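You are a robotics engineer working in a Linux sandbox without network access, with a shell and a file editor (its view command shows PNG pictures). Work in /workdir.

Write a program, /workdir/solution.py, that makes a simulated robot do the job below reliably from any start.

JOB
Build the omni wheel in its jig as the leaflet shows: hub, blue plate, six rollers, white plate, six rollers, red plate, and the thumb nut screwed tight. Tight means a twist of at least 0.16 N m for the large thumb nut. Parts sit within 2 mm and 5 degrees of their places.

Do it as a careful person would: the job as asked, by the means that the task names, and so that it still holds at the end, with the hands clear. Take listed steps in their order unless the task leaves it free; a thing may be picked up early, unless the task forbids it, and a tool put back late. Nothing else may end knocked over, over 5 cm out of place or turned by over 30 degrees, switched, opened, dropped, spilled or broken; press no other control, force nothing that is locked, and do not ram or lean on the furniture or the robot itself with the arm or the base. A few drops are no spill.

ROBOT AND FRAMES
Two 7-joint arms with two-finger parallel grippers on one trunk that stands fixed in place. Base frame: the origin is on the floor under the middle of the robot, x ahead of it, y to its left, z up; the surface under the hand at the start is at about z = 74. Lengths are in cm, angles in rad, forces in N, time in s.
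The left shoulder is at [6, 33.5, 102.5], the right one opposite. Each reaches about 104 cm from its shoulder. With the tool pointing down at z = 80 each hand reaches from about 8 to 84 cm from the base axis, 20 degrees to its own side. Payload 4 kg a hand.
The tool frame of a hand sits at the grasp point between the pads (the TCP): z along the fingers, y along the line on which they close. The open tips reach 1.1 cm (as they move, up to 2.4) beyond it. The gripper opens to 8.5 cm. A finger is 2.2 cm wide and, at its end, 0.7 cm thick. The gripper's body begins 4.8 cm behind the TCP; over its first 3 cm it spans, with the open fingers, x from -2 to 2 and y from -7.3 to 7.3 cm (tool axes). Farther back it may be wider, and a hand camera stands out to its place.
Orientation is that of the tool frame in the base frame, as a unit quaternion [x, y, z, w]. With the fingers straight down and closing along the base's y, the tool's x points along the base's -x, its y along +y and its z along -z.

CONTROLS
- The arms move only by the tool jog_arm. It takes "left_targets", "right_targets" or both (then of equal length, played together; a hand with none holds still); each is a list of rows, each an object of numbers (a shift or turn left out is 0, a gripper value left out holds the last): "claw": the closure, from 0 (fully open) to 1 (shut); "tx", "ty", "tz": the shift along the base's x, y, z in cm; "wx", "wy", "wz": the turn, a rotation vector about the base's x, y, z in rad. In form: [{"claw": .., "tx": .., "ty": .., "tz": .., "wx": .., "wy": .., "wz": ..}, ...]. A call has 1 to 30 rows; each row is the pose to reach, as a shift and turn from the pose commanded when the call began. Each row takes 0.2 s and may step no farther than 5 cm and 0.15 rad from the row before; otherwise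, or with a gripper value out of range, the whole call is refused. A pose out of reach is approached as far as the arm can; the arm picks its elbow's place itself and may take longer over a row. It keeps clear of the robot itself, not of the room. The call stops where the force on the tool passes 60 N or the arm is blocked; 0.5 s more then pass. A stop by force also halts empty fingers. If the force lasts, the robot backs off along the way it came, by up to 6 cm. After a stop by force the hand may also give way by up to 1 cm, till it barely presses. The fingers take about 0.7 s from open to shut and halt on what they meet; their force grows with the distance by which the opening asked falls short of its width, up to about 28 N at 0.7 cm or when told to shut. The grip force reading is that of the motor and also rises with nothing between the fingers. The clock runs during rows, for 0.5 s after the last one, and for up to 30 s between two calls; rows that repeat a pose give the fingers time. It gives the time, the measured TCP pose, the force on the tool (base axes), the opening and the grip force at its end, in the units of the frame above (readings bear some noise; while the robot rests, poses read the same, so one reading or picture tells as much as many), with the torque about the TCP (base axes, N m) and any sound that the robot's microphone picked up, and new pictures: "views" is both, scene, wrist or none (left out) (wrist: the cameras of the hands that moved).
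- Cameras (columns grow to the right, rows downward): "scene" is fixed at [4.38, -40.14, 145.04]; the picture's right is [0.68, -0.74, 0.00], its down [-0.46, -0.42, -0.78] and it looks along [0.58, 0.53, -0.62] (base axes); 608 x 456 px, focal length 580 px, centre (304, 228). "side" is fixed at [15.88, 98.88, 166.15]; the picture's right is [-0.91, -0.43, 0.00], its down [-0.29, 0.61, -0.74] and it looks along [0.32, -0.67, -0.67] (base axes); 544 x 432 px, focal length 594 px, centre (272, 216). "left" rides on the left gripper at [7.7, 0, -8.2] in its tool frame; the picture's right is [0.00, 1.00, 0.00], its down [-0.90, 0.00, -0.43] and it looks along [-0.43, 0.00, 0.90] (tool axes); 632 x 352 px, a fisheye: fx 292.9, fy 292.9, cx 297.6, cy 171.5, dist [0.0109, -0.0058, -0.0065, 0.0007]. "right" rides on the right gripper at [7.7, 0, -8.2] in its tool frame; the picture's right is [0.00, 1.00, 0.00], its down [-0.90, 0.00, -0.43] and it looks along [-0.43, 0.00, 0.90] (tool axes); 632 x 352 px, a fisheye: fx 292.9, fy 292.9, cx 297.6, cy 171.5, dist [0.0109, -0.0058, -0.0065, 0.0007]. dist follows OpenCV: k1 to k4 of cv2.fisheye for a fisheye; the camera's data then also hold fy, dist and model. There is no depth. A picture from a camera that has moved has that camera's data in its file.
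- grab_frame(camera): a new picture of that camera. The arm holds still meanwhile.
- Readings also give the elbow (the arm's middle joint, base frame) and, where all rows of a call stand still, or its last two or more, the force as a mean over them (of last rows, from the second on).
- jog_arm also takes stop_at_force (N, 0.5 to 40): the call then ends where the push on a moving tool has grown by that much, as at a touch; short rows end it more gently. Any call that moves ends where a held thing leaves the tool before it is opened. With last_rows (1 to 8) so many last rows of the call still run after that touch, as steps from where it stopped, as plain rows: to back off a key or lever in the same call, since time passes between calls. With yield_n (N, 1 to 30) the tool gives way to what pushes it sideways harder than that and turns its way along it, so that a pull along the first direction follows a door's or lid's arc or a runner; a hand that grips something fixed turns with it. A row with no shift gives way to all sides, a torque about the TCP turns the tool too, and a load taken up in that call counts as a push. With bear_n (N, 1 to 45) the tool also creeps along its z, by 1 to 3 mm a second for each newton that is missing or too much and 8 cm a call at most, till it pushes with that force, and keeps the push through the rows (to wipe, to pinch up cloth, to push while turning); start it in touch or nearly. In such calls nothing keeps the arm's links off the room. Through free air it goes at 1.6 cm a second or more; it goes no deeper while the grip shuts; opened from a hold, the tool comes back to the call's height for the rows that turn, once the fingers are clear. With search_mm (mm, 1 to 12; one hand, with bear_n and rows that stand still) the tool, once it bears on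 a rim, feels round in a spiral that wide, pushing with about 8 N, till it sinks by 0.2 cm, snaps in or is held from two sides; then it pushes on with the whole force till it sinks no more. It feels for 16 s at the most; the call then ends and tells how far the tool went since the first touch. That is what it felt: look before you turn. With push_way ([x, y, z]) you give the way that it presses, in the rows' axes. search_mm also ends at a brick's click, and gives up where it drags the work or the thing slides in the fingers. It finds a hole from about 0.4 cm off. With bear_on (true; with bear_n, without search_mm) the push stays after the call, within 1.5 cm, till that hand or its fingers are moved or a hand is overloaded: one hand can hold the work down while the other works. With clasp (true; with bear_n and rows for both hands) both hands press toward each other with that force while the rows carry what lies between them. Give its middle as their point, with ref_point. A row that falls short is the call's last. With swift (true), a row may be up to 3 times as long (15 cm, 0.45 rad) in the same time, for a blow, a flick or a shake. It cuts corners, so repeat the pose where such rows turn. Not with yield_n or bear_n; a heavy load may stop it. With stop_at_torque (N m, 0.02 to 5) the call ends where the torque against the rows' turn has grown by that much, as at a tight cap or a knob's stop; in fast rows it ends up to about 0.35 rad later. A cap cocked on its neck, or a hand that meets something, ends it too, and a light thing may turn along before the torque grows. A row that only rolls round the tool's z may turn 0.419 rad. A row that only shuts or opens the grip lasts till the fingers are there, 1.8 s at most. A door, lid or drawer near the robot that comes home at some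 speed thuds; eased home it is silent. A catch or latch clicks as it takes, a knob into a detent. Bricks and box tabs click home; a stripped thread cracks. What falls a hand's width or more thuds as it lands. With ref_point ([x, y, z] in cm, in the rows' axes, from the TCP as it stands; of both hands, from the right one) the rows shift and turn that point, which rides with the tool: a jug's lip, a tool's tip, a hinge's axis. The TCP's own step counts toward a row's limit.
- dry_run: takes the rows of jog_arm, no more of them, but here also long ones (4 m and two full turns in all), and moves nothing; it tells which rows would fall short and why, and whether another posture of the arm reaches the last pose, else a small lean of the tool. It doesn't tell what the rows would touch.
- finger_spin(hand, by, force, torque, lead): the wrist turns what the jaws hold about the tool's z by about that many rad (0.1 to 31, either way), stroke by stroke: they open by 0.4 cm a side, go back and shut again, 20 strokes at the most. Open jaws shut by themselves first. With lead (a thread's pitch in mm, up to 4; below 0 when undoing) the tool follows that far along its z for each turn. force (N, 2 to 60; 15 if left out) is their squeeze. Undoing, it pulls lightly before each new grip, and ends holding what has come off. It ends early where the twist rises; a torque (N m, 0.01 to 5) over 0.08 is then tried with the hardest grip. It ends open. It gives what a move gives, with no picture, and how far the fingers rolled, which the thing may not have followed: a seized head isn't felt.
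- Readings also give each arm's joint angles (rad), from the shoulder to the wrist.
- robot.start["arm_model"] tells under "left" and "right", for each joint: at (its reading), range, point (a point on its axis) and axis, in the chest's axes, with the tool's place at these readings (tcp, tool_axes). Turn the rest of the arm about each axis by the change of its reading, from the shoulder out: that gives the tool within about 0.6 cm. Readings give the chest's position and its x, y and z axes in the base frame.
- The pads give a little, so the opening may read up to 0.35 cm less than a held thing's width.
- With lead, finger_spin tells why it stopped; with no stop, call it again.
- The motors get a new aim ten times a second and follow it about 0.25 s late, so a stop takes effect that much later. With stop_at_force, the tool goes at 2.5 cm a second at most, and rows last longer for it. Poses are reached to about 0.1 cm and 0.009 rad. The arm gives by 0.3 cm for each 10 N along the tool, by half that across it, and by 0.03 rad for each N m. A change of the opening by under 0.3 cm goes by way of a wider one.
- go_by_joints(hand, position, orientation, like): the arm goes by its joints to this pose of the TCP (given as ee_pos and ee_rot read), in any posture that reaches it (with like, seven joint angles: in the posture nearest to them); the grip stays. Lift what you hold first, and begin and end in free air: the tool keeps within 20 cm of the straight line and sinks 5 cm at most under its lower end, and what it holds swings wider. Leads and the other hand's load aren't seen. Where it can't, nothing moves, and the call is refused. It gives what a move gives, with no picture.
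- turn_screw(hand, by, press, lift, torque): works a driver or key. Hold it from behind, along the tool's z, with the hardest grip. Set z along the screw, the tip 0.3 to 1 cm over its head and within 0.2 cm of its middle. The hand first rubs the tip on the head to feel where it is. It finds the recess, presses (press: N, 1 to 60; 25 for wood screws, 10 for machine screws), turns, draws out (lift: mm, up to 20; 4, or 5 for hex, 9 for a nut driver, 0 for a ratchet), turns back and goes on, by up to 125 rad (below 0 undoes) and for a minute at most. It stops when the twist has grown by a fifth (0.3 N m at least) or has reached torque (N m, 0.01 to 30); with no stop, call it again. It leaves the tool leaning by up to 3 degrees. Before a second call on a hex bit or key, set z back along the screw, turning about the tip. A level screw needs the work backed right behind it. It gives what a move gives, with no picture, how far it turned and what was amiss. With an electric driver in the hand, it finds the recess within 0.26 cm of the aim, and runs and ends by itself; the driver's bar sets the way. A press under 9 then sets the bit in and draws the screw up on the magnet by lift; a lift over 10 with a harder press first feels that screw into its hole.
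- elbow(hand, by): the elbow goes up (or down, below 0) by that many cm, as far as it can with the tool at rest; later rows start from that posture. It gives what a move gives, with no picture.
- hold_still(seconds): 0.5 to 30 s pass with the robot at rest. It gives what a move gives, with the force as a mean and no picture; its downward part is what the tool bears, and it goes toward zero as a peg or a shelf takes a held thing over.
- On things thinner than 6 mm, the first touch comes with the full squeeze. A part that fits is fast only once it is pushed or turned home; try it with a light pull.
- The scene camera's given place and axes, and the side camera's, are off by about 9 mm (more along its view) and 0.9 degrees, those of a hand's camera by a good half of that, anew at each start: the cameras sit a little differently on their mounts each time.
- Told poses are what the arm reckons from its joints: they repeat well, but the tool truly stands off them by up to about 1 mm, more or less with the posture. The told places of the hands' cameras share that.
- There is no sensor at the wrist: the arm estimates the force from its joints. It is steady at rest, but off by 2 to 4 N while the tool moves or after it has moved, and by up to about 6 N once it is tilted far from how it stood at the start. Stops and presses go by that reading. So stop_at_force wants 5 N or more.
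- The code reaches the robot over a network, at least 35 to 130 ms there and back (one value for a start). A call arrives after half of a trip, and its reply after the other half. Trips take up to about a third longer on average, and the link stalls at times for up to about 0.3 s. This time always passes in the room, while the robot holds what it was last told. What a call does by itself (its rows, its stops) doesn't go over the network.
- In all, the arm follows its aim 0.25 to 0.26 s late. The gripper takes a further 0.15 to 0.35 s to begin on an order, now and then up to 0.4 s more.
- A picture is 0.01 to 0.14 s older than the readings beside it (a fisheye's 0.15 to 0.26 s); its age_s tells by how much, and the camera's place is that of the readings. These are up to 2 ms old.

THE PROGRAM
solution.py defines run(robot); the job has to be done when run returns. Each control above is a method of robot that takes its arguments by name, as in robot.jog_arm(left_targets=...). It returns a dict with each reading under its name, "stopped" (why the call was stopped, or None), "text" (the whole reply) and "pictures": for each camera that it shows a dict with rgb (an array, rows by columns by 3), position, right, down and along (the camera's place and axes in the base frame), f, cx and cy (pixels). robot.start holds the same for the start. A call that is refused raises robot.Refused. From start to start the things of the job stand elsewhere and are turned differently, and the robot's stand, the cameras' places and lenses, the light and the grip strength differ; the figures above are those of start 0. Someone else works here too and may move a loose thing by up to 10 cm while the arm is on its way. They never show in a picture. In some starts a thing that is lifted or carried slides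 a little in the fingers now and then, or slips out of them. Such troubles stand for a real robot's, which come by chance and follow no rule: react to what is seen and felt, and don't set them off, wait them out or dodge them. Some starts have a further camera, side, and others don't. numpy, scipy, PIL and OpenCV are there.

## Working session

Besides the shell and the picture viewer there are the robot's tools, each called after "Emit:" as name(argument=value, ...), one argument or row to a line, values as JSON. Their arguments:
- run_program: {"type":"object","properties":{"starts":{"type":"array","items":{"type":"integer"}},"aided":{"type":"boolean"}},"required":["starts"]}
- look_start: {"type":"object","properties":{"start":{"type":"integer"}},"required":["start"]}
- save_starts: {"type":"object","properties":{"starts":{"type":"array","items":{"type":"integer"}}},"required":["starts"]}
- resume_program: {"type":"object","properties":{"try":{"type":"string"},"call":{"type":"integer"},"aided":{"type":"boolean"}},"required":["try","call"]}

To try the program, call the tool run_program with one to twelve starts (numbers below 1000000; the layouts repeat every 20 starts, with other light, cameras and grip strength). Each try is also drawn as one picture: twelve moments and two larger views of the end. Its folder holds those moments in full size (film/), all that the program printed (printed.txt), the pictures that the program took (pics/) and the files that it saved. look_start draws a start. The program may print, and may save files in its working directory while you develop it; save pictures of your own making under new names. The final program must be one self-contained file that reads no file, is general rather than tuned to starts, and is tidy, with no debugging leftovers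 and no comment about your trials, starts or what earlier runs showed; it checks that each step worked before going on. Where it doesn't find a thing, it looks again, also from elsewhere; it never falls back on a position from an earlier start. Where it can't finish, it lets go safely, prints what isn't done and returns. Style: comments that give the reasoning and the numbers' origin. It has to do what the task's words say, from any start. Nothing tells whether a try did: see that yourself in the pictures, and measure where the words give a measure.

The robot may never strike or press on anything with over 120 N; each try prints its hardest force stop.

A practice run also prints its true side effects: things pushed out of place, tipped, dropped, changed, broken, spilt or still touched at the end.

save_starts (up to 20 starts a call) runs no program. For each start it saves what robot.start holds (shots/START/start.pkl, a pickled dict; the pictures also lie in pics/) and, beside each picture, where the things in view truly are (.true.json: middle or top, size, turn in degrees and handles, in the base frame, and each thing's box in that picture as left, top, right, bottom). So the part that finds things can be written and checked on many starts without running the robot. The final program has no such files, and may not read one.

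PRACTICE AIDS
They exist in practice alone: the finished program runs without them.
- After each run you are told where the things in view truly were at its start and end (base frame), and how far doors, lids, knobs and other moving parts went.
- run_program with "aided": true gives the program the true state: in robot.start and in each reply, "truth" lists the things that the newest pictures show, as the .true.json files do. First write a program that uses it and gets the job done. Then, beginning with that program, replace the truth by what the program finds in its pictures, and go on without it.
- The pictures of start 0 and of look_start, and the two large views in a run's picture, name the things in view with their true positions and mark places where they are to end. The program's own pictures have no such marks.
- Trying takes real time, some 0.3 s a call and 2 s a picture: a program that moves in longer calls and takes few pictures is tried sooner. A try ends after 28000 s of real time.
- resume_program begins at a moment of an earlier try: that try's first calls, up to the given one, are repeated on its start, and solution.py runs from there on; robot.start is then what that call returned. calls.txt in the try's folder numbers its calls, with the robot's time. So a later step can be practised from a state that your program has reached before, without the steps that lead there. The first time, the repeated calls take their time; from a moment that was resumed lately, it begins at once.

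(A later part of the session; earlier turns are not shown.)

```bash
cd /workdir; cat src/60_bench.py; cat my/dev.py; cat my/lib.py; cat my/build.sh
```

```text
# -------------------------------------------------------------- the bench

# A true fit meets 60 to 100 % of the edge samples. One on clutter meets under half,
# though the best of a wide search may reach 60 %.
MET, SURE = 0.5, 0.65
NOTHING = None, 0


class Thing:
    """place is where a thing was last known, also while it is lost; slot is a roller's pose in the rack."""

    def __init__(self, name, shape, slot=None):
        self.name, self.shape, self.slot, self.place = name, shape, slot, None
        self.lost, self.racked, self.seated = True, slot is not None, False
        self.misses = []

    @property
    def middle(self):
        return middle_of(self.shape, self.place)

    def weigh(self, place, share, views):
        """By edges alone, clutter can pass for a part. So its colour has to show too (over 70 % of a
        true one does), and a fit's margin shrinks for each time that the part was missed there."""
        colour, points = COLOURS.get(self.shape), apply(place, body(self.shape))
        if colour:
            share *= ramp(max(colour(sample(view.rgb, view.project(points[None]))).mean() for view in views), 0.2, 0.6)
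        if isinstance(self.shape, Plate) and unit((inv(place) @ views[0].camera)[:3, 3])[2] < 0.25:
            return 0   # seen edge-on, its outline would match any straight line
        trust = np.prod([trust for middle, trust in self.misses if norm(points.mean(axis=0) - middle) < 2.5])
        return min(share, MET + (share - MET) * trust)

    def miss(self, why, trust):
        """Note that the part could not be had at its place, and how much trust in that place is left."""
        self.misses.append((self.middle, trust))
        self.lost = True
        return Trouble(why)


class Bench:
    """What is known of the things on the table."""

    def __init__(self):
        self.leaflet, self.jig = Thing("leaflet", LEAFLET), Thing("jig", JIG)
        self.tray, self.rack = Thing("tray", TRAY), Thing("rack", RACK)
        self.hub, self.nut = Thing("hub", HUB), Thing("thumb nut", NUT)
        self.plates = [Thing("blue plate", BLUE), Thing("white plate", WHITE), Thing("red plate", RED)]
        self.rollers = [Thing(f"roller {k + 1}", ROLLER, slot) for k, slot in enumerate(RACK.slots)]
        self.things = [self.leaflet, self.jig, self.tray, self.rack, *self.unseated()]

    def unseated(self):
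        """The parts that are not in the wheel yet, in the leaflet's order."""
        blue, white, red = self.plates
        parts = [self.hub, blue, *self.rollers[:6], white, *self.rollers[6:], red, self.nut]
        return [part for part in parts if not part.seated]

    def area(self):
        """Where things are looked for: x from, x to, y from, y to. At first that is all that the hands
        can reach; around the jig it ends short of the table's edges and of the next job's things."""
        if self.jig.lost:
            return np.array([18, 100, -55, 60])
        return self.jig.place[[0, 0, 1, 1], 3] + (-33, 38, -45, 57)

    def known(self, but):
        return [thing for thing in self.things if not thing.lost and thing not in but]

    def taken(self, points, margin=0.0, but=()):
        """Which points lie within a margin of a known thing, or under the table's top?"""
        taken = points[:, 2] < TABLE
        for thing in self.known(but):
            near = norm(points - thing.place[:3, 3], axis=1) < thing.shape.size + margin
            if near.any():
                taken[near] |= thing.shape.holds(apply(inv(thing.place), points[near]), margin)
        return taken

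    def covers(self, points, margin, but=()):
        return self.taken(points, margin, but).any()

    def shift_to_clear(self, points, but):
        """The least shift that gets some points 1.2 cm clear of everything: upward and, if that is not
        enough, backward. Beside the leaflet, which is too tall to be passed over, less room has to do."""
        def clear(shift):
            shifted = points + shift
            return not self.covers(shifted, 1.2, [*but, self.leaflet]) and not self.covers(shifted, 0.3, but)

        lifts = np.maximum(np.arange(1.2, 14, 0.3) + TABLE - points[:, 2].min(), 0)
        shifts = np.vstack([lattice(0, 0, lifts), lattice(-np.arange(12), 0, lifts[-1])])
        return shifts[bisect_left(shifts[:-1], True, key=clear)]

    def measure(self, thing, views, guesses, spread, searches=(NARROW, WIDE)):
        """The best fit from several guesses, and its share of edges met."""
        others = [(other.shape, other.place) for other in self.known([thing, self.tray])
                  if apart(other.place, guesses[0]) < other.shape.size + thing.shape.size + 4]
        best = guesses[0], 0
        for guess, reaches in product(guesses, searches):
            best = max(best, locate(thing.shape, guess, views, spread, others, reaches), key=itemgetter(1))
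            if best[1] > 0.85:
                break
        return best

    def update(self, thing, place, share, needed=MET):
        """Take over a good fit. A tilt under 3 degrees is the fit's own error, as is a part sunk in the table."""
        if share <= needed:
            return False
        if thing.shape is ROLLER:
            place = place @ roll(-np.arctan2(place[2, 1], place[2, 2]))   # its y is kept level
        if tilt_of(place) < 0.05:
            place = levelled(place)
        if thing.shape in HANDLING:
            place = rise(max(0, TABLE - 0.05 - lowest(thing.shape, place))) @ place
        thing.place, thing.lost = place, False
        return True

    def refine(self, thing, views):
        """Find a part again within a centimetre of where it is expected."""
        yaws = either_way(SIXTH / 3) if thing is self.hub else (0,)
        guesses = [level(x, y, 0) @ thing.place @ spin(yaw)
                   for x, y in ((0, 0), (0.5, 0), (-0.5, 0), (0, 0.5), (0, -0.5)) for yaw in yaws]
        if thing.racked:
            # The rails fix a roller's height and tilt. In the hand's shade it hardly stands out from the rack.
            return self.update(thing, *self.measure(thing, views, guesses, (0.5, 0.5, 0.02, 0.001, 0.005, 0.05)), 0.44)
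        return self.update(thing, *self.measure(thing, views, guesses, FREE[thing.shape]))

    def refine_base(self, part, views):
        """The base can only have turned a little; the rest is the camera's error."""
        base = self.base_of(part)
        self.update(base, *self.measure(base, views, [base.place], (0.2, 0.2, 0.03, 0.002, 0.002, 0.05)))

    def free(self, thing, place):
        """Is there room on the table for a thing? The hub doesn't count, since plates and nut go around it."""
        middle, area = middle_of(thing.shape, place), self.area()
        on_table = between(middle[:2], area[::2], area[1::2], 0).all()
        return on_table and not self.covers(middle[None], 0, [thing, self.hub])

    def hints(self, thing, views, area, lifts, count):
        """Places in an area, at some heights over the usual one, whose colours suggest a thing: each
        is a score, the poses that it may rest in and their spread. Each pattern's best come first."""
        hints = []
        for pattern in PATTERNS[thing.shape]:
            peaks = [peak for lift in lifts for peak in scan(pattern, views, area, lift)]
            peaks.sort(key=itemgetter(0), reverse=True)
            peaks = ((score, T) for score, T in peaks if self.free(thing, T @ pattern.rests[0]))
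            hints += [(rank, score, [T @ rest for rest in pattern.rests], pattern.spread)
                      for rank, (score, T) in enumerate(islice(peaks, count))]
        return [hint[1:] for hint in sorted(hints, key=itemgetter(0))]

    def sham_roller(self, place, views):
        """A roller's outline also fits a known roller on the same line of sight, and the gap
        between two. That lacks the contrast of a roller, which is at least 1.45."""
        sight = unit((place - views[0].camera)[:3, 3])
        doubled = any(norm(np.cross((roller.place - place)[:3, 3], sight)) < 0.3
                      for roller in self.rollers if not roller.lost)
        return doubled or np.mean([contrast(place, view) for view in views]) < 1.35

    def match(self, thing, views, guesses, spread):
        views = best_views(views, middle_of(thing.shape, guesses[0]))
        place, share = self.measure(thing, views, guesses, spread)
        if not self.free(thing, place) or (thing.shape is ROLLER and self.sham_roller(place, views)):
            return NOTHING
        return place, thing.weigh(place, share, views)

    def spot(self, thing, views):
        """The likeliest pose on the table of a thing that rests as usual, and its share of edges met."""
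        matches = [(score, self.match(thing, views, guesses, spread))
                   for score, guesses, spread in self.hints(thing, views, self.area(), [0], 5)]
        return max(matches, key=lambda match: match[0] + match[1][1], default=(0, NOTHING))[1]

    def spot_fallen(self, part, views, area):
        """The same for a part that may lie on other things, up to the hub's top, and turned in any way."""
        lifts = (-2, 0, 2, 4) if part in self.plates else (0, 1.5, 3, 4.5)
        last = [] if part.place is None else [[part.place]]
        best, tried = NOTHING, []
        for guesses in last + [hint[1] for hint in self.hints(part, views, area, lifts, 60)]:
            middle = middle_of(part.shape, guesses[0])
            if best[1] < 0.8 and all(norm(middle - other) > 2 for other in tried):
                tried.append(middle)
                tumbled = tumble(part.shape, guesses[0], best_views(views, middle), self.taken)
                best = max(best, self.match(part, views, [*guesses, *tumbled[:8]], FREE[part.shape]), key=itemgetter(1))
        return best

    def take_stock(self, views):
        """Find all that is not in the wheel. Rollers that lie in the rack go where it goes."""
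        for thing in (self.leaflet, self.jig, self.rack, *self.plates, self.tray, self.nut, self.hub):
            if thing.lost or not (thing.seated or thing is self.jig):
                self.update(thing, *self.spot(thing, views), MET if thing.place is None else SURE)
        for roller, slot in zip(self.rollers, [] if self.rack.lost else RACK.slots):
            place = level(*self.rack.place[:2, 3], TABLE + RACK.HIGH, yaw_of(self.rack.place)) @ slot
            if roller.racked and (roller.place is None or apart(roller.place, place) > 0.5):
                roller.place, roller.lost = place, False

    def top_plate(self):
        return next((plate for plate in self.plates[::-1] if plate.seated), None)

    def twist(self):
        """How far the wheel stands turned against the jig, within the hexagons' play."""
        plate = self.top_plate()
        return wrap(yaw_of(plate.place) + plate.shape.hole - yaw_of(self.jig.place), SIXTH) if plate else 0.0

    def base_of(self, part):
        """The thing that tells where a part belongs."""
        return self.top_plate() if part.shape in (ROLLER, NUT) else self.jig

    def seats(self, part):
        """The free places for a part in the wheel; the nut's is on top of the stud."""
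        base = levelled(self.base_of(part).place) @ rise(HANDLING[part.shape].height)
        if part.shape is ROLLER:
            pockets = [base @ spin(k * SIXTH) @ level(Plate.AXLE, 0, 0, np.pi / 2) for k in range(6)]
            taken = [roller.place for roller in self.rollers if roller.seated and roller is not part]
            return [T for T in pockets if all(norm((T - other)[:3, 3]) > 2 for other in taken)]
        return [base @ spin(self.twist() - part.shape.hole) if part in self.plates else base]

    def nearest_seat(self, part):
        seats = (seat @ twin for seat in self.seats(part) for twin in HANDLING[part.shape].twins)
        return levelled(min(seats, key=lambda seat: norm(seat - part.place)))

    def in_seat(self, part):
        """The bounds are what the pictures tell apart; a part caught on a rim lies at least 0.5 cm high."""
        off = inv(self.nearest_seat(part)) @ part.place
        askew = tilt_of(off) if part is self.nut else norm(turn_of(off))
        return norm(off[:2, 3]) < 0.3 and off[2, 3] < 0.35 and askew < 0.1

    def free_spot(self, part):
        """A bare spot of the table before the jig, where both hands can grip a part anew."""
        spots = lattice(np.arange(-24, 1, 3), np.arange(-30, 31, 3), 0)
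        spots = spots[np.argsort(norm(spots - (-15, 0, 0), axis=1))] + (*self.jig.place[:2, 3], TABLE + 1)
        for margin in (8, 5, 2):
            for spot in spots:
                if not self.covers(spot[None], norm(body(part.shape)[:, :2], axis=1).max() + margin, [part]):
                    return level(*spot[:2], TABLE)
        raise Trouble("there is no free spot on the table")



# ---- development only
import pickle, time
np.set_printoptions(suppress=True, precision=2, linewidth=200)
LOG=open('log.txt','w'); SHOTS=[]; NCALL=[0]; TRUTH={}; JOB=[]; NOW=[0]
def log(*a):
    _print(f'[{NCALL[0]}]',*[f'{x:.2f}' if isinstance(x,(float,np.floating)) else x for x in a],file=LOG,flush=True)
import builtins; _print=builtins.print
def print(*a): log('!!',*a)
def V3(v,f='.2f'): return '('+','.join(format(x,f) for x in v)+')'
def P(T): return f'{V3(T[:3,3])} y{np.degrees(yaw_of(T)):.1f} t{np.degrees(tilt_of(T)):.1f}' if T is not None else None
def D(T): return f'{V3(10*T[:3,3],".1f")}mm{V3(np.degrees(turn_of(T)),".1f")}'
class Spy:
    def __init__(s,r): s.r=r; s.start=r.start; s.Refused=r.Refused
    def __getattr__(s,n):
        f=getattr(s.r,n)
        def g(**k):
            NCALL[0]+=1; r=f(**k); NOW[0]=r.get('time_s',NOW[0])
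            if 'truth' in r: TRUTH['now']=r['truth']
            keys=('time_s','left_','right_','chest','left joints allow','right joints allow')
            t=' '.join(l for l in r['text'].split('\n') if not l.startswith(keys)).split('; the commanded')[0].replace('the force on the tool changed by as much as was asked','FORCE')
            if n!='grab_frame' and t.strip(): log('   >',n,t[:300])
            return r
        return g
def look(self):
    pic=self.robot.grab_frame(camera=self.side)["pictures"][self.side]; v=View(pic,self.tool,self.mount,self.width); v.n=NCALL[0]
    SHOTS.append(dict(n=NCALL[0],cam=self.side,pic=pic,tool=self.tool,width=self.width,mount=self.mount,truth=TRUTH.get('now'),hold=self.hold,load=self.load and self.load.name,
       things=[(t.name,t.place,t.lost,t.racked,t.seated) for t in JOB[0].bench.things]))
    return v
Hand.look=look
NAMES={'hub':'hex hub','blu':'lower plate','whi':'middle plate','red':'upper plate','rol':'roller'}
def terr(t,T=None):
    T=t.place if T is None else T
    c=[q for q in TRUTH.get('now') or [] if q['name']==NAMES.get(t.name[:3])]
    if not c or T is None: return ''
    m=apply(T,(0,0,3.2 if t.shape is HUB else -getattr(t.shape,'thick',0)/2)); q=min(c,key=lambda q:norm(m-q['centre']))
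    return f"err{V3(10*(m-q['centre']),'.0f')} tt{q['tilt']}"
def hook(cls,name,after=None,before=None):
    f=getattr(cls,name,None)
    if f is None: return
    def g(self,*a,**k):
        b=before(self,*a,**k) if before else None
        r=f(self,*a,**k)
        if after: after(self,r,b,*a,**k)
        return r
    setattr(cls,name,g)
LAST={}
hook(Job,'__init__',lambda s,*a:JOB.append(s))
hook(Job,'step',before=lambda s:log('==',s.undone()[:1],f'{NOW[0]:.0f}s'))
hook(Job,'survey',lambda s,*a:log('survey',[round(h.mount_share,2) for h in s.hands]))
hook(Bench,'measure',lambda s,r,b,t,*a,**k:LAST.__setitem__(t,r))
hook(Bench,'update',lambda s,r,b,t,p,sh,*a:LAST.__setitem__(t,(p,sh)))
for _n in ('spot','spot_fallen'): hook(Bench,_n,lambda s,r,b,t,*a,n=_n:log(n,t.name,r[1]>MET,float(r[1]),P(r[0]),terr(t,r[0])))
hook(Bench,'refine',lambda s,r,b,t,v:log('refine',t.name,LAST[t][1],P(LAST[t][0]),terr(t)))
hook(Job,'sight',lambda s,r,*a:log('grip',s.hand.side,f'lean{np.degrees(tilt_of(r[0]@DOWN)):.0f} roll{s.hand.roll(r[0]):.1f} hold{V3(r[1][:3,3])}'))
hook(Hand,'pinch',lambda s,*a:log('width',s.width))
SET=[]
hook(Hand,'read',lambda s,*a,**k:SET.append((s.tool,s.aim)))
def _s0(s,g,*a): SET.clear(); SET.append((s.tool,s.aim))
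hook(Hand,'settle',lambda s,r,b,g,*a:log('settle',*[V3(10*(T-g)[:3,3],'.1f')+'a'+V3(10*(A-g)[:3,3],'.1f') for T,A in SET]),_s0)
hook(Job,'look_at_load',lambda s,r,b:log('held',LAST[s.hand.load][1],V3(10*(s.hand.hold-b)[:3,3],'.1f'),V3(np.degrees(turn_of(s.hand.hold@inv(b))),'.1f'),terr(s.hand.load),'base',LAST[s.bench.base_of(s.hand.load)][1]),lambda s:s.hand.hold)
hook(Job,'insert',lambda s,r,b,g:log('insert',r,V3(10*(s.hand.tool-g)[:3,3],'.1f'),f'lean{np.degrees(tilt_of(g@DOWN)):.0f}'))
def _chk(s,r,b,t):
    seat=min((q@w for q in s.seats(t) for w in turns(2 if t.shape is ROLLER else 12)),key=lambda T:norm(T-LAST[t][0]))
    log('check',t.name,r,LAST[t][1],D(inv(seat)@LAST[t][0]),terr(t,seat),f'twist{np.degrees(s.twist()):.1f}')
hook(Bench,'in_seat',_chk)
hook(Job,'set_aside',lambda s,*a:log('aside',P(s.hand.tool@DOWN)))
def undo(j):
    h=j.hand; j.travel(j.nut_grip()@rise(-HOVER),3.95); j.grasp(j.bench.nut,j.nut_grip(),3.15); M=[]
    for k in range(30):
        r=h.read(h.robot.jog_arm(**{h.side+'_targets':[dict(wz=.03)]})); M.append(r[h.side+'_moment'][2])
    M=np.reshape(M,(-1,3)).mean(1); log('undo',M[-2:].mean()-M)
    h.read(h.robot.finger_spin(hand=h.side,by=3,lead=1.5,torque=.22)); h.unwind(); j.straighten(); j.withdraw()
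_run=run
def run(robot):
    t=time.process_time()
    try:
        _run(Spy(robot))
        pass
    finally:
        pickle.dump(SHOTS,open('shots.pkl','wb')); log('cpu',time.process_time()-t,'pics',len(SHOTS))
import glob,pickle
for f in sorted(glob.glob('/workdir/src/*.py')): exec(compile(open(f).read(),f,'exec'))
np.set_printoptions(suppress=True,precision=3,linewidth=170)
def told_tool(p):
    T=pose(p['position']); T[:3,:3]=Rotation.from_matrix(np.array([p['right'],p['down'],p['along']]).T).as_matrix(); return T@inv(TOLD_MOUNT)
def load(run):
    S=pickle.load(open(f'/workdir/runs/{run}/shots.pkl','rb')); V=[]
    for s in S:
        v=View(s['pic'],s.get('tool',told_tool(s['pic'])),TOLD_MOUNT,s['read'][s['cam']+'_grip_width']); v.tag=s['tag']; v.hand=s['cam']; v.raw=s['pic']['rgb']; V.append(v)
    return V
def calib(V):
    for h in ('left','right'):
        m,sh=calibrate([v for v in V if v.hand==h and v.tag=='jig'])
        for v in V:
            if v.hand==h: v.mount=m
    return V
def crop(v,uv,size=500,pad=12,pts=None):
    m=(uv.min(0)+uv.max(0))/2; h=(uv.max(0)-uv.min(0)).max()/2+pad; s=size/2/h
    A=np.array([[s,0,size/2-s*m[0]],[0,s,size/2-s*m[1]]]); im=cv2.warpAffine(np.clip(getattr(v,'raw',v.rgb),0,255).astype(np.uint8),A,(size,size),flags=cv2.INTER_CUBIC)
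    for u in (uv if pts is None else pts)@A[:,:2].T+A[:,2]: cv2.circle(im,tuple(np.round(u*16).astype(int)),16,(0,255,0),-1,cv2.LINE_AA,4)
    return im
def sheet(ims,cols,out='/workdir/my/a.png'):
    ims=list(ims)
    while len(ims)%cols: ims.append(ims[0]*0)
    cv2.imwrite(out,np.vstack([np.hstack(ims[r*cols:r*cols+cols]) for r in range(len(ims)//cols)])[...,::-1])
STS=(0,2,4,5,6,10,11,13,15,18)
def load2(run):
    S=pickle.load(open(f'/workdir/runs/{run}/shots.pkl','rb')); V={}
    M={s['cam']:s['mount'] for s in S}
    for s in S:
        v=View(s['pic'],s.get('tool',told_tool(s['pic'])),M[s['cam']],s['width']); v.hand=s['cam']; v.raw=s['pic']['rgb']; v.truth=s['truth']; v.things=s['things']; v.n=s['n']; V[s['n']]=v
    return V
def P(T): return f'{T[:3,3].round(2)} y{np.degrees(yaw_of(T)):.1f} t{np.degrees(tilt_of(T)):.1f}'
def D(T): return f'{(10*T[:3,3]).round(2)}mm {np.degrees(turn_of(T)).round(1)}'
def pics(run,ns,cols=2):
    V=load2(run); ims=[]
    for n in ns:
        im=np.array(V[n].raw,np.uint8).copy(); cv2.putText(im,str(n),(5,20),0,.6,(255,255,0),2); ims.append(im)
    sheet(ims,cols)
def job_at(run,n=None):
    """A Job with the beliefs that the run had at picture n."""
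    S=pickle.load(open(f'/workdir/runs/{run}/shots.pkl','rb')); s=S[-1] if n is None else [q for q in S if q['n']==n][0]
    class R: start=pickle.load(open(f"/workdir/shots/{int(run.split('start')[1])%20}/start.pkl",'rb'))
    j=Job(R)
    for t,q in zip(j.bench.things,s['things']): _,t.place,t.lost,t.racked,t.seated=q
    for h in j.hands: h.aim=h.tool=h.home
    return j
def scatter(sets,xr,yr,size=420):
    im=np.full((size,size,3),255,np.uint8)
    f=lambda x,y:(int((x-xr[0])/(xr[1]-xr[0])*(size-1)),int((yr[1]-y)/(yr[1]-yr[0])*(size-1)))
    for x in np.linspace(*xr,6): cv2.line(im,f(x,yr[0]),f(x,yr[1]),(210,)*3); cv2.putText(im,f'{x:.3g}',np.add(f(x,yr[0]),(2,-3)),0,.35,(0,0,0))
    for y in np.linspace(*yr,6): cv2.line(im,f(xr[0],y),f(xr[1],y),(210,)*3); cv2.putText(im,f'{y:.3g}',np.add(f(xr[0],y),(2,11)),0,.35,(0,0,0))
    for X,Y,c in sets:
        for x,y in zip(X,Y): cv2.circle(im,f(x,y),2,c,-1)
    return im
import json,os
def load_png(run,name,width,mount=TOLD_MOUNT):
    d=f'/workdir/runs/{run}/pics/{name}'; p=json.load(open(d+'.json')); p['rgb']=cv2.imread(d+'.png')[...,::-1].copy()
    v=View(p,told_tool(p),mount,width); v.raw=p['rgb']; v.name=name; return v
#!/bin/bash
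# build.sh [extra files]: concatenates src/*.py and the extras into solution.py
cd /workdir; cat src/*.py "$@" > solution.py; python -m py_compile solution.py && wc -l solution.py
```

```bash
cd /workdir; cat src/70_job.py
```

```text
# ---------------------------------------------------------------- the job

# From this far behind a grip the camera sees the part 15 cm away, at 0.5 mm a pixel.
HOVER = 4.0
# The twist asked for is 0.16 N m; a third more covers the error of the arm's estimate.
# A weak grip may slip on the nut before that; then a tenth more has to do.
TIGHT, JUST_TIGHT = 0.22, 0.18
# Prices only rank plans. Taking a part twice costs as much as leaning the tool by 0.75 rad.
REGRIP = 15
# What it costs to have less room than so much around the gripper. Things
# that were only seen from afar are placed to 2 mm; with less it may well bump.
CROWDING = (0, np.inf), (0.1, 40), (0.2, 20), (0.3, 4), (0.8, 1.5), (1.5, 0.5)
# Places of the right and the left hand from which their pictures overlap on the table.
SURVEY_SPOTS = ((38, -38), (58, -28), (44, -12)), ((38, 38), (62, 36), (62, 8), (38, 5))


class Job:
    def __init__(self, robot):
        self.robot, self.bench = robot, Bench()
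        self.hands = [Hand(robot, "right"), Hand(robot, "left")]
        self.hand = self.hands[0]
        # Each survey has the cameras turned another way, and so sees what the last one missed.
        self.survey_rolls = cycle((0.4, 1.5, 5.2, 2.8))
        self.tight = self.straight = False

    # ---- planning

    def cheapest(self, hand, poses, openings, but=(), limit=np.inf):
        """The price and the best of some tool poses: in reach, upright, with room
        around the gripper and little turning. What the tool is lined up with is kept."""
        def effort(T):
            lean = tilt_of(T @ DOWN)
            turning = abs(hand.roll(T) - hand.roll(hand.aim))
            return 2 * (lean > 0.04) + 10 * lean * (1 + lean) + 0.3 * turning + 3 * (not hand.lined_up(T))

        envelope = np.vstack([Fingers(width).envelope() for width in openings])
        best = np.inf, None
        for price, T in sorted(((effort(T), T) for T in poses if hand.reaches(T)), key=itemgetter(0)):
            if price >= min(best[0], limit):
                break
            points = apply(T, envelope)
            if points[:, 2].min() > TABLE + 0.1:
                crowding = next((extra for margin, extra in CROWDING if self.bench.covers(points, margin, but)), 0)
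                best = min(best, (price + crowding, T), key=itemgetter(0))
        return best

    def plan_seat(self, hand, part, hold):
        """The price and the tool pose for putting a part that is held so in the wheel."""
        how = HANDLING[part.shape]
        goals = [seat @ twin @ inv(hold) for seat in self.bench.seats(part) for twin in how.twins]
        goals = [T for T in goals if tilt_of(T @ DOWN) < how.seat_lean and not end_on(part, hold)]
        if part.shape is NUT:
            # Amid the last joint's range there is room for the first turn on the thread.
            goals = [T for T in goals if abs(hand.roll(T) - np.pi) < 0.35]
        wheel = [self.bench.jig, *(plate for plate in self.bench.plates if plate.seated)]
        return self.cheapest(hand, goals, [how.width + 0.3], [part, *wheel])

    def plan_rest(self, hand, part, hold):
        """The price and the tool pose for setting a part down on the table, on its side only as a last resort."""
        spot, plans = self.bench.free_spot(part), []
        for rank, tilt in enumerate(HANDLING[part.shape].rests):
            rests = [pose(turn=angle * hold[1, :3]) for angle in {tilt, -tilt}]
            goals = [spot @ turn @ rise(-lowest(part.shape, rest)) @ rest @ inv(hold)
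                     for rest in rests for turn in turns(12)]
            price, goal = self.cheapest(hand, goals, widths(part, hold), [part])
            plans.append((price + REGRIP * (rank + 3 * (tilt > 1)), goal))
        return min(plans, key=itemgetter(0))

    def plan_grip(self, part, for_seat):
        """The hand, its pose, the hold and the opening for a grip with which the part can
        also be put down: in its seat or, at the price of a second grip, on the table."""
        best = (np.inf,)
        for (extra, hold, opening, grips), hand in product(ways_to_hold(part), self.hands):
            extra += 0.1 * norm(part.middle - hand.shoulder) + 0.5 * (hand is not self.hand)
            limit = best[0] - extra - 3   # putting it down costs at least 3
            openings = widths(part, hold)[0], opening
            price, grip = self.cheapest(hand, grips if limit > 0 else [], openings, [part], limit)
            price, way = price + extra, (hand, grip, hold, opening)
            if for_seat and price < best[0]:
                best = min(best, (price + self.plan_seat(hand, part, hold)[0], *way), key=itemgetter(0))
            price += REGRIP
            if price < best[0]:
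                best = min(best, (price + self.plan_rest(hand, part, hold)[0], *way), key=itemgetter(0))
        if best[0] == np.inf:
            # Rollers are all alike, so one that is hemmed in can wait till the others are gone.
            self.bench.rollers.sort(key=lambda roller: roller is part)
            part.lost = part is self.bench.unseated()[0]
            raise Trouble("no hand can get at it")
        return best[1:]

    # ---- moving and looking about

    def use(self, hand):
        """One hand works at a time; the other waits at its side of the table."""
        if hand is not self.hand:
            self.travel(self.hand.home)
            self.hand = hand

    def travel(self, goal, width=None):
        """Go over what is in the way, no higher than needed, so that a part that slips doesn't fall far."""
        hand = self.hand
        points = np.vstack([Fingers(hand.width).envelope(), Fingers(width or hand.width).envelope()])
        if hand.load:
            points = np.vstack([points, apply(hand.hold, body(hand.load.shape))])
        pace = 2.0 if hand.load else 4.0   # for each row, which makes 10 or 20 cm a second
        stops = [hand.aim, *hand.way(hand.aim, goal, pace)]
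        sweeps = [np.vstack([apply(T, points) for T in (A, *hand.way(A, B, 1.5))]) for A, B in pairwise(stops)]
        shifts = [self.bench.shift_to_clear(sweep, [hand.load]) for sweep in sweeps]
        stops = [pose(max(pair, key=norm)) @ T for T, pair in zip(stops, pairwise([shifts[0], *shifts, shifts[-1]]))]
        up, down = rise(shifts[0][2]) @ hand.aim, rise(shifts[-1][2]) @ goal
        across = [T for A, B in pairwise([up, *stops, down]) if norm(A - B) > 0.01 for T in hand.way(A, B, 1.1 * pace)]
        stopped = hand.play(hand.way(hand.aim, up, 1.5) + across + hand.way(down, goal, 1.2) + [goal] * 2, width)
        if stopped or norm(hand.tool - goal) > 1:
            hand.failed.append(goal)
            raise Trouble(stopped or "the arm fell short")

    def survey(self):
        """Pictures of the whole table. The fingers show at several openings, which calibrates the cameras."""
        views, turn = [], next(self.survey_rolls)
        for hand, spots in zip(self.hands, SURVEY_SPOTS):
            self.use(hand)
            own = []
            for (x, y), width in zip(spots, (FULL_OPENING, 6.0, 3.0, FULL_OPENING)):
                place = np.array([x, y, TABLE + 28])
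                self.travel(tool_pose(place, heading(place - hand.shoulder) + hand.sign * turn), width)
                own.append(hand.look())
            if hand.mount_share < 0.8:
                hand.mount, hand.mount_share = max((hand.mount, hand.mount_share), calibrate(own), key=itemgetter(1))
            for view in own:
                view.mount = hand.mount
            views += own
        self.bench.take_stock(views)
        return views

    def look_around(self, point):
        """Pictures of a spot from three sides, with the tips 17 cm over the table."""
        self.use(min(self.hands, key=lambda hand: norm(point - hand.shoulder) + 15 * (hand is not self.hand)))
        hand, views = self.hand, []
        out = unit((point - hand.shoulder) * (1, 1, 0))
        place = np.r_[point[:2], TABLE + 18] - out * max(0, norm((point - hand.shoulder)[:2]) - 66)
        for turn in sorted((0.3, 2.4, 4.5), reverse=bool(hand.roll(hand.aim) > 2.4)):
            poses = [tool_pose(place - back * out, heading(out) + hand.sign * turn) for back in (0, 4, 8, 12)]
            goal = next((T for T in poses if self.cheapest(hand, [T], [FULL_OPENING])[0] < np.inf), None)
            if goal is not None:
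                self.travel(goal, FULL_OPENING)
                views.append(hand.look())
        return views

    def search(self, part):
        """Look for a lost part around its last place and, unless that leaves no doubt, on the whole table."""
        bench, best = self.bench, NOTHING
        if part.place is not None and not part.racked:
            views = self.look_around(part.middle)
            if views:
                best = bench.spot_fallen(part, views, part.middle[[0, 0, 1, 1]] + (-16, 16, -16, 16))
        for _ in range(2):
            if best[1] < SURE:
                views = self.survey()
                if not part.lost:
                    return
                best = max(best, bench.spot_fallen(part, views, bench.area()), key=itemgetter(1))
        if not bench.update(part, *best):
            raise Trouble("it was not found")
        part.racked = False

    # ---- taking a part

    def sight(self, part, for_seat):
        """Bring a hand over a part and find it afresh, for it may have been moved. Gives the grip and the hold."""
        hand, grip, hold, opening = self.plan_grip(part, for_seat)
        for _ in range(4):
            self.use(hand)
            views = []
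            if not part.racked:
                # A second picture, from the side, tells the height.
                sides = [grip @ pose((x, y, -HOVER - 3)) for x in (0, 4) for y in (7, -7)]
                side = self.cheapest(hand, sides, [opening])[1]
                if side is not None:
                    self.travel(side, opening)
                    views.append(hand.look())
            self.travel(grip @ rise(-HOVER), opening)
            if not self.bench.refine(part, [hand.look(), *views]):
                break
            hand, grip, hold, opening = self.plan_grip(part, for_seat)
            if hand is self.hand and hand.lined_up(grip):
                if abs(hand.width - opening) > 0.3:
                    hand.open(opening)
                return grip, hold
        raise part.miss("it is not where it was", trust=0.5)

    def pinch_notches(self, plate, grip):
        """Feed the fingers into a plate's notches, which leave them half a millimetre a side. Where they catch
        on the corners, try beside; a plate that is off its peg gives way instead, so that try is left to its
        next grip. Wide open fingers are shorter, so the tool dips for it."""
        hand, opening, inside = self.hand, self.hand.width, 2 * Plate.STEP - 0.5
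        dip = Fingers.reach(2 * Plate.NOTCH) - Fingers.reach(inside)
        for x in np.roll(either_way(0.07, 0.14), -len(plate.misses)):
            if hand.move(grip @ level(x, 0, dip), step=0.3, stop_at_force=TOUCH):
                break
            hand.settle(hand.aim)
            hand.play([hand.aim] * 3, inside)
            if hand.width < inside + 0.2:
                return not hand.move(hand.aim @ rise(-dip)) and hand.pinch(2 * Plate.NOTCH)
            hand.open(opening)
        return False

    def grasp(self, part, grip, width):
        """Go down to a grip and shut; if that doesn't get the part, open and come back."""
        hand = self.hand
        hover, opening = hand.aim, hand.width
        if hand.move(grip @ rise(-2.5), grip, step=0.45, stop_at_force=TOUCH):
            hand.failed.append(grip)
        elif self.pinch_notches(part, grip) if part in self.bench.plates else hand.pinch(width):
            return
        hand.open(opening)
        hand.move(hover, step=1.5)
        raise part.miss("the grip missed", trust=0.8)

    def pick(self, part, for_seat):
        grip, hold = self.sight(part, for_seat)
        self.grasp(part, grip, widths(part, hold)[0])
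        hand = self.hand
        # The pads centre the part between them; the other ways it stays where it was.
        hand.hold = pose((inv(hand.tool) @ grip)[:3, 3] * (1, 0, 1)) @ hold
        hand.load, part.racked = part, False
        blue = self.bench.plates[0]
        out = part.middle - blue.place[:3, 3]
        if blue.seated and out[2] < -BLUE.thick and norm(out) < Plate.RIM + part.shape.size:
            # What has fallen under the wheel is drawn out sideways, or it would lift the wheel.
            hand.move(level(*3.5 * unit(out[:2]), 0.2) @ hand.aim, step=0.45, stop_at_force=TOUCH)

    # ---- putting it down

    def release(self, opening):
        self.hand.open(opening)
        self.hand.move(self.hand.aim @ rise(-HOVER), step=1.0)

    def set_down(self):
        """Lower the held part till it touches, and let go."""
        hand, part = self.hand, self.hand.load
        hand.move(rise(TABLE - 0.6 - lowest(part.shape, part.place)) @ hand.aim, step=0.15, stop_at_force=TOUCH)
        self.release(widths(part, hand.hold)[1])

    def set_aside(self):
        goal = self.plan_rest(self.hand, self.hand.load, self.hand.hold)[1]
        if goal is not None:
            self.travel(rise(1.2) @ goal)
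        self.set_down()

    def look_at_load(self):
        """One picture tells how the part sits in the fingers, where it may have slid, and
        where its base is; errors of the camera's pose cancel between the two."""
        hand, part = self.hand, self.hand.load
        view = hand.look()
        guesses = [view.tool @ level(x, 0, 0) @ hand.hold for x in either_way(0.25, 0.5, 0.75)]
        place, share = self.bench.measure(part, [view], guesses, HELD[part.shape], [NARROW])
        if share < SURE:
            slid = self.bench.measure(part, [view], slides(part.shape, hand.hold, view), HELD[part.shape])
            if slid[1] > share + 0.2:   # the best of so many poses fits a little better by chance
                place, share = slid
        if share > MET:
            hand.hold, part.place = inv(view.tool) @ place, place
        self.bench.refine_base(part, [view])
        return share > MET

    def insert(self, goal):
        """Lower the held part into its seat, aiming finely 2 mm over the rim. Tells whether it got past that."""
        hand, shape = self.hand, self.hand.load.shape
        lead = HANDLING[shape].lead
        entry = rise(lead + 0.2) @ goal
        if hand.move(entry, step=0.4, stop_at_force=TOUCH):
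            return False
        hand.settle(entry)
        if shape is NUT:
            self.start_thread(goal)
            return True
        return self.lay_roller(goal, lead) if shape is ROLLER else self.join_hexagons(goal, lead)

    def lay_roller(self, goal, lead):
        """The tips stop on the plate, with the barrel in its pocket and the pins just over their slots."""
        hand = self.hand
        short = self.bench.top_plate().place[2, 3] - apply(goal, Fingers(hand.width).envelope())[:, 2].min()
        hand.move(rise(short) @ goal, step=0.1, stop_at_force=TOUCH)
        return (hand.tool - goal)[2, 3] < max(short + 0.18, lead - 0.15)

    def join_hexagons(self, goal, lead):
        """Creep over the rim, then slide home. Heights are known to 3 mm."""
        hand = self.hand
        for _ in range(3):
            if (hand.tool - goal)[2, 3] > lead - 0.3:
                hand.move(rise(lead - 0.45) @ goal, step=0.08, stop_at_force=TOUCH)
            if (hand.tool - goal)[2, 3] < lead - 0.3:
                hand.move(rise(-0.1) @ goal, step=0.25, stop_at_force=TOUCH + 1.5)   # the flats rub
            if (hand.tool - goal)[2, 3] < 0.3:
                break
            # The hexagons have 0.3 mm of play, less than the arm's error: feel for the way in.
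            hand.play([hand.aim] * 3, bear_n=10, search_mm=2.5, push_way=[0, 0, -1])
            goal = level(*(hand.tool - goal)[:2, 3], 0) @ goal
        return (hand.tool - goal)[2, 3] < lead - 0.3

    def start_thread(self, goal):
        """Bear lightly on the stud and give the nut a third of a turn about its own axis,
        wherever it sits in the fingers, so that it stays on when they let go."""
        hand = self.hand
        hand.move(rise(-0.3) @ goal, step=0.08, stop_at_force=TOUCH)
        nut = hand.aim @ hand.hold
        hand.play([nut @ level(0, 0, -0.12 * k, -2.2 * k) @ inv(hand.hold) for k in np.linspace(0.05, 1, 20)])

    def check(self, part):
        """See that a part lies in its seat."""
        bench, views = self.bench, [self.hand.look()]
        bench.refine_base(part, views)
        guesses = [bench.nearest_seat(part), levelled(part.place)]
        if part.shape is ROLLER:
            # With one end on its pocket's rim a roller leans by 15 degrees, yet looks much like a seated one.
            guesses += [guesses[0] @ rise(0.45) @ pitch(lean) for lean in (0.26, -0.26)]
        seen = bench.update(part, *bench.measure(part, views, guesses, SEATED[part.shape], [NARROW]))
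        part.seated = seen and bench.in_seat(part)
        if not part.seated:
            part.lost = True
            raise Trouble("it does not show in its seat")

    def seat(self):
        """Put the held part in the wheel, or aside if this grip doesn't allow that. Later tries go a little
        to either side along the tool's x, which one picture can mistake for a change of height."""
        hand, part = self.hand, self.hand.load
        goal = self.plan_seat(hand, part, hand.hold)[1]
        # Against the white plate a held roller measures 0.4 mm short of its place along that x.
        bias = 0.04 * (part.shape is ROLLER and self.bench.top_plate().shape is WHITE)
        for tries, x in enumerate(-bias - np.array([0, *either_way(0.08, 0.16)])):
            if goal is None:
                break
            self.travel(rise(HANDLING[part.shape].lead + 1.3) @ goal)
            sure = self.look_at_load() or tries > 0
            goal = self.plan_seat(hand, part, hand.hold)[1]
            if sure and goal is not None and hand.lined_up(goal) and self.insert(goal @ level(x, 0, 0)):
                self.release(hand.width + SNUG)
                self.check(part)
                return
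        self.set_aside()

    # ---- the nut

    def nut_grip(self):
        """The tool over the seated nut, amid the last joint's range, with the tips at the disc's underside."""
        place = self.bench.nut.place[:3, 3] + (Fingers.reach(2 * NUT.RIM) - NUT.DISC) * UP
        return tool_pose(place, heading(place - self.hand.shoulder) + np.pi)

    def tighten(self):
        """Screw the nut on till it shows down on the plate and has twice stood the twist there."""
        hand, bench, nut, how = self.hand, self.bench, self.bench.nut, HANDLING[NUT]
        plate, proofs = bench.top_plate(), 0
        self.travel(self.nut_grip() @ rise(-HOVER), how.width + SNUG)
        for torque in [TIGHT] * 7 + [JUST_TIGHT] * 3:
            hand.move(self.nut_grip(), step=0.45, stop_at_force=TOUCH)
            # The thread measures 1.5 mm a turn, so the stud takes about five; look after every two.
            reply = hand.read(self.robot.finger_spin(hand=hand.side, by=12, lead=1.5, torque=torque))
            hand.unwind()
            if not bench.refine(nut, [hand.look()]) or not bench.in_seat(nut):
                nut.seated, nut.lost = False, True
                raise Trouble("the nut does not show on the stud")
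            down = (nut.place - plate.place)[2, 3] < NUT.HIGH + 0.25
            proofs += down and "rose to the torque" in (reply["stopped"] or "")
            if proofs == 2:
                self.tight = True
                return
        raise Trouble("the nut does not get tight")

    def straighten(self):
        """Tightening drags the wheel through the hexagons' play, up to 5 degrees, which is 4 mm
        at the rollers. Turn it back by the nut; that takes far less twist than would undo it."""
        hand, bench, how = self.hand, self.bench, HANDLING[NUT]
        self.travel(self.nut_grip() @ rise(-HOVER), how.width + SNUG)
        for allowed in (0.012, 0.02, 0.035):   # 0.6, 1 and 1.8 mm at the rollers
            views = [hand.look()]
            if not (bench.refine(bench.top_plate(), views) and bench.refine(bench.nut, views)):
                raise Trouble("the wheel does not show")
            twist = bench.twist()
            if abs(twist) < allowed:
                self.straight = True
                return
            self.grasp(bench.nut, self.nut_grip(), how.width)
            hand.play([hand.aim @ spin(k * twist) for k in np.linspace(0.1, 1, 10)], stop_at_torque=TIGHT)
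            self.release(how.width + SNUG)
        self.tight = False
        raise Trouble("the nut may have turned without the wheel")

    # ---- the whole

    def step(self):
        """Do the next thing that is due, whatever state the last step left."""
        bench, nut, load = self.bench, self.bench.nut, self.hand.load
        due = next(iter(bench.unseated()), None)
        if self.tight:
            self.straighten()
        elif due is None:
            self.tighten()
        elif load is due:
            self.seat()
        elif load:
            self.set_aside()
        elif due.lost:
            self.search(due)
            due.seated = bench.in_seat(due)   # it may have fallen right in
        elif nut.lost and nut.place is not None:
            self.search(nut)
        elif not nut.lost and apart(nut.place, bench.jig.place) < 9.5:
            # The wheel, 6.3 cm in radius, and the fingers around it would cover the nut.
            self.pick(nut, for_seat=nut is due)
        else:
            self.pick(due, for_seat=True)

    def attempt(self, task, action, *arguments):
        """A mishap, a refused call or a computation that breaks down only costs this try."""
        try:
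            action(*arguments)
        except (Trouble, self.robot.Refused, ValueError, cv2.error) as trouble:
            print(f"{task}: {trouble}")

    def build(self):
        for hand in self.hands:
            self.attempt("unfolding", hand.unfold)
        for _ in range(4):
            if any(thing.lost for thing in self.bench.things):
                self.attempt("looking", self.survey)
        if self.bench.jig.lost:
            print("The jig was not found.")
            return
        tries = Counter()
        # A part takes two steps, up to six where it has to be gripped anew; the rest are for mishaps.
        while self.undone() and tries[self.undone()[0]] < 30:
            tries[self.undone()[0]] += 1
            self.attempt(self.undone()[0], self.step)

    def withdraw(self):
        for put_down in (self.set_aside, self.set_down):
            if self.hand.load:
                self.attempt("letting go", put_down)
        self.attempt("withdrawing", self.travel, self.hand.home)

    def undone(self):
        return ([part.name for part in self.bench.unseated()]
                + ["tightening"] * (not self.tight) + ["straightening"] * (not self.straight))


def run(robot):
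    job = Job(robot)
    try:
        job.build()
    finally:
        job.withdraw()
        print("Not done: " + ", ".join(job.undone()) if job.undone() else "The wheel is built and its nut is tight.")
```

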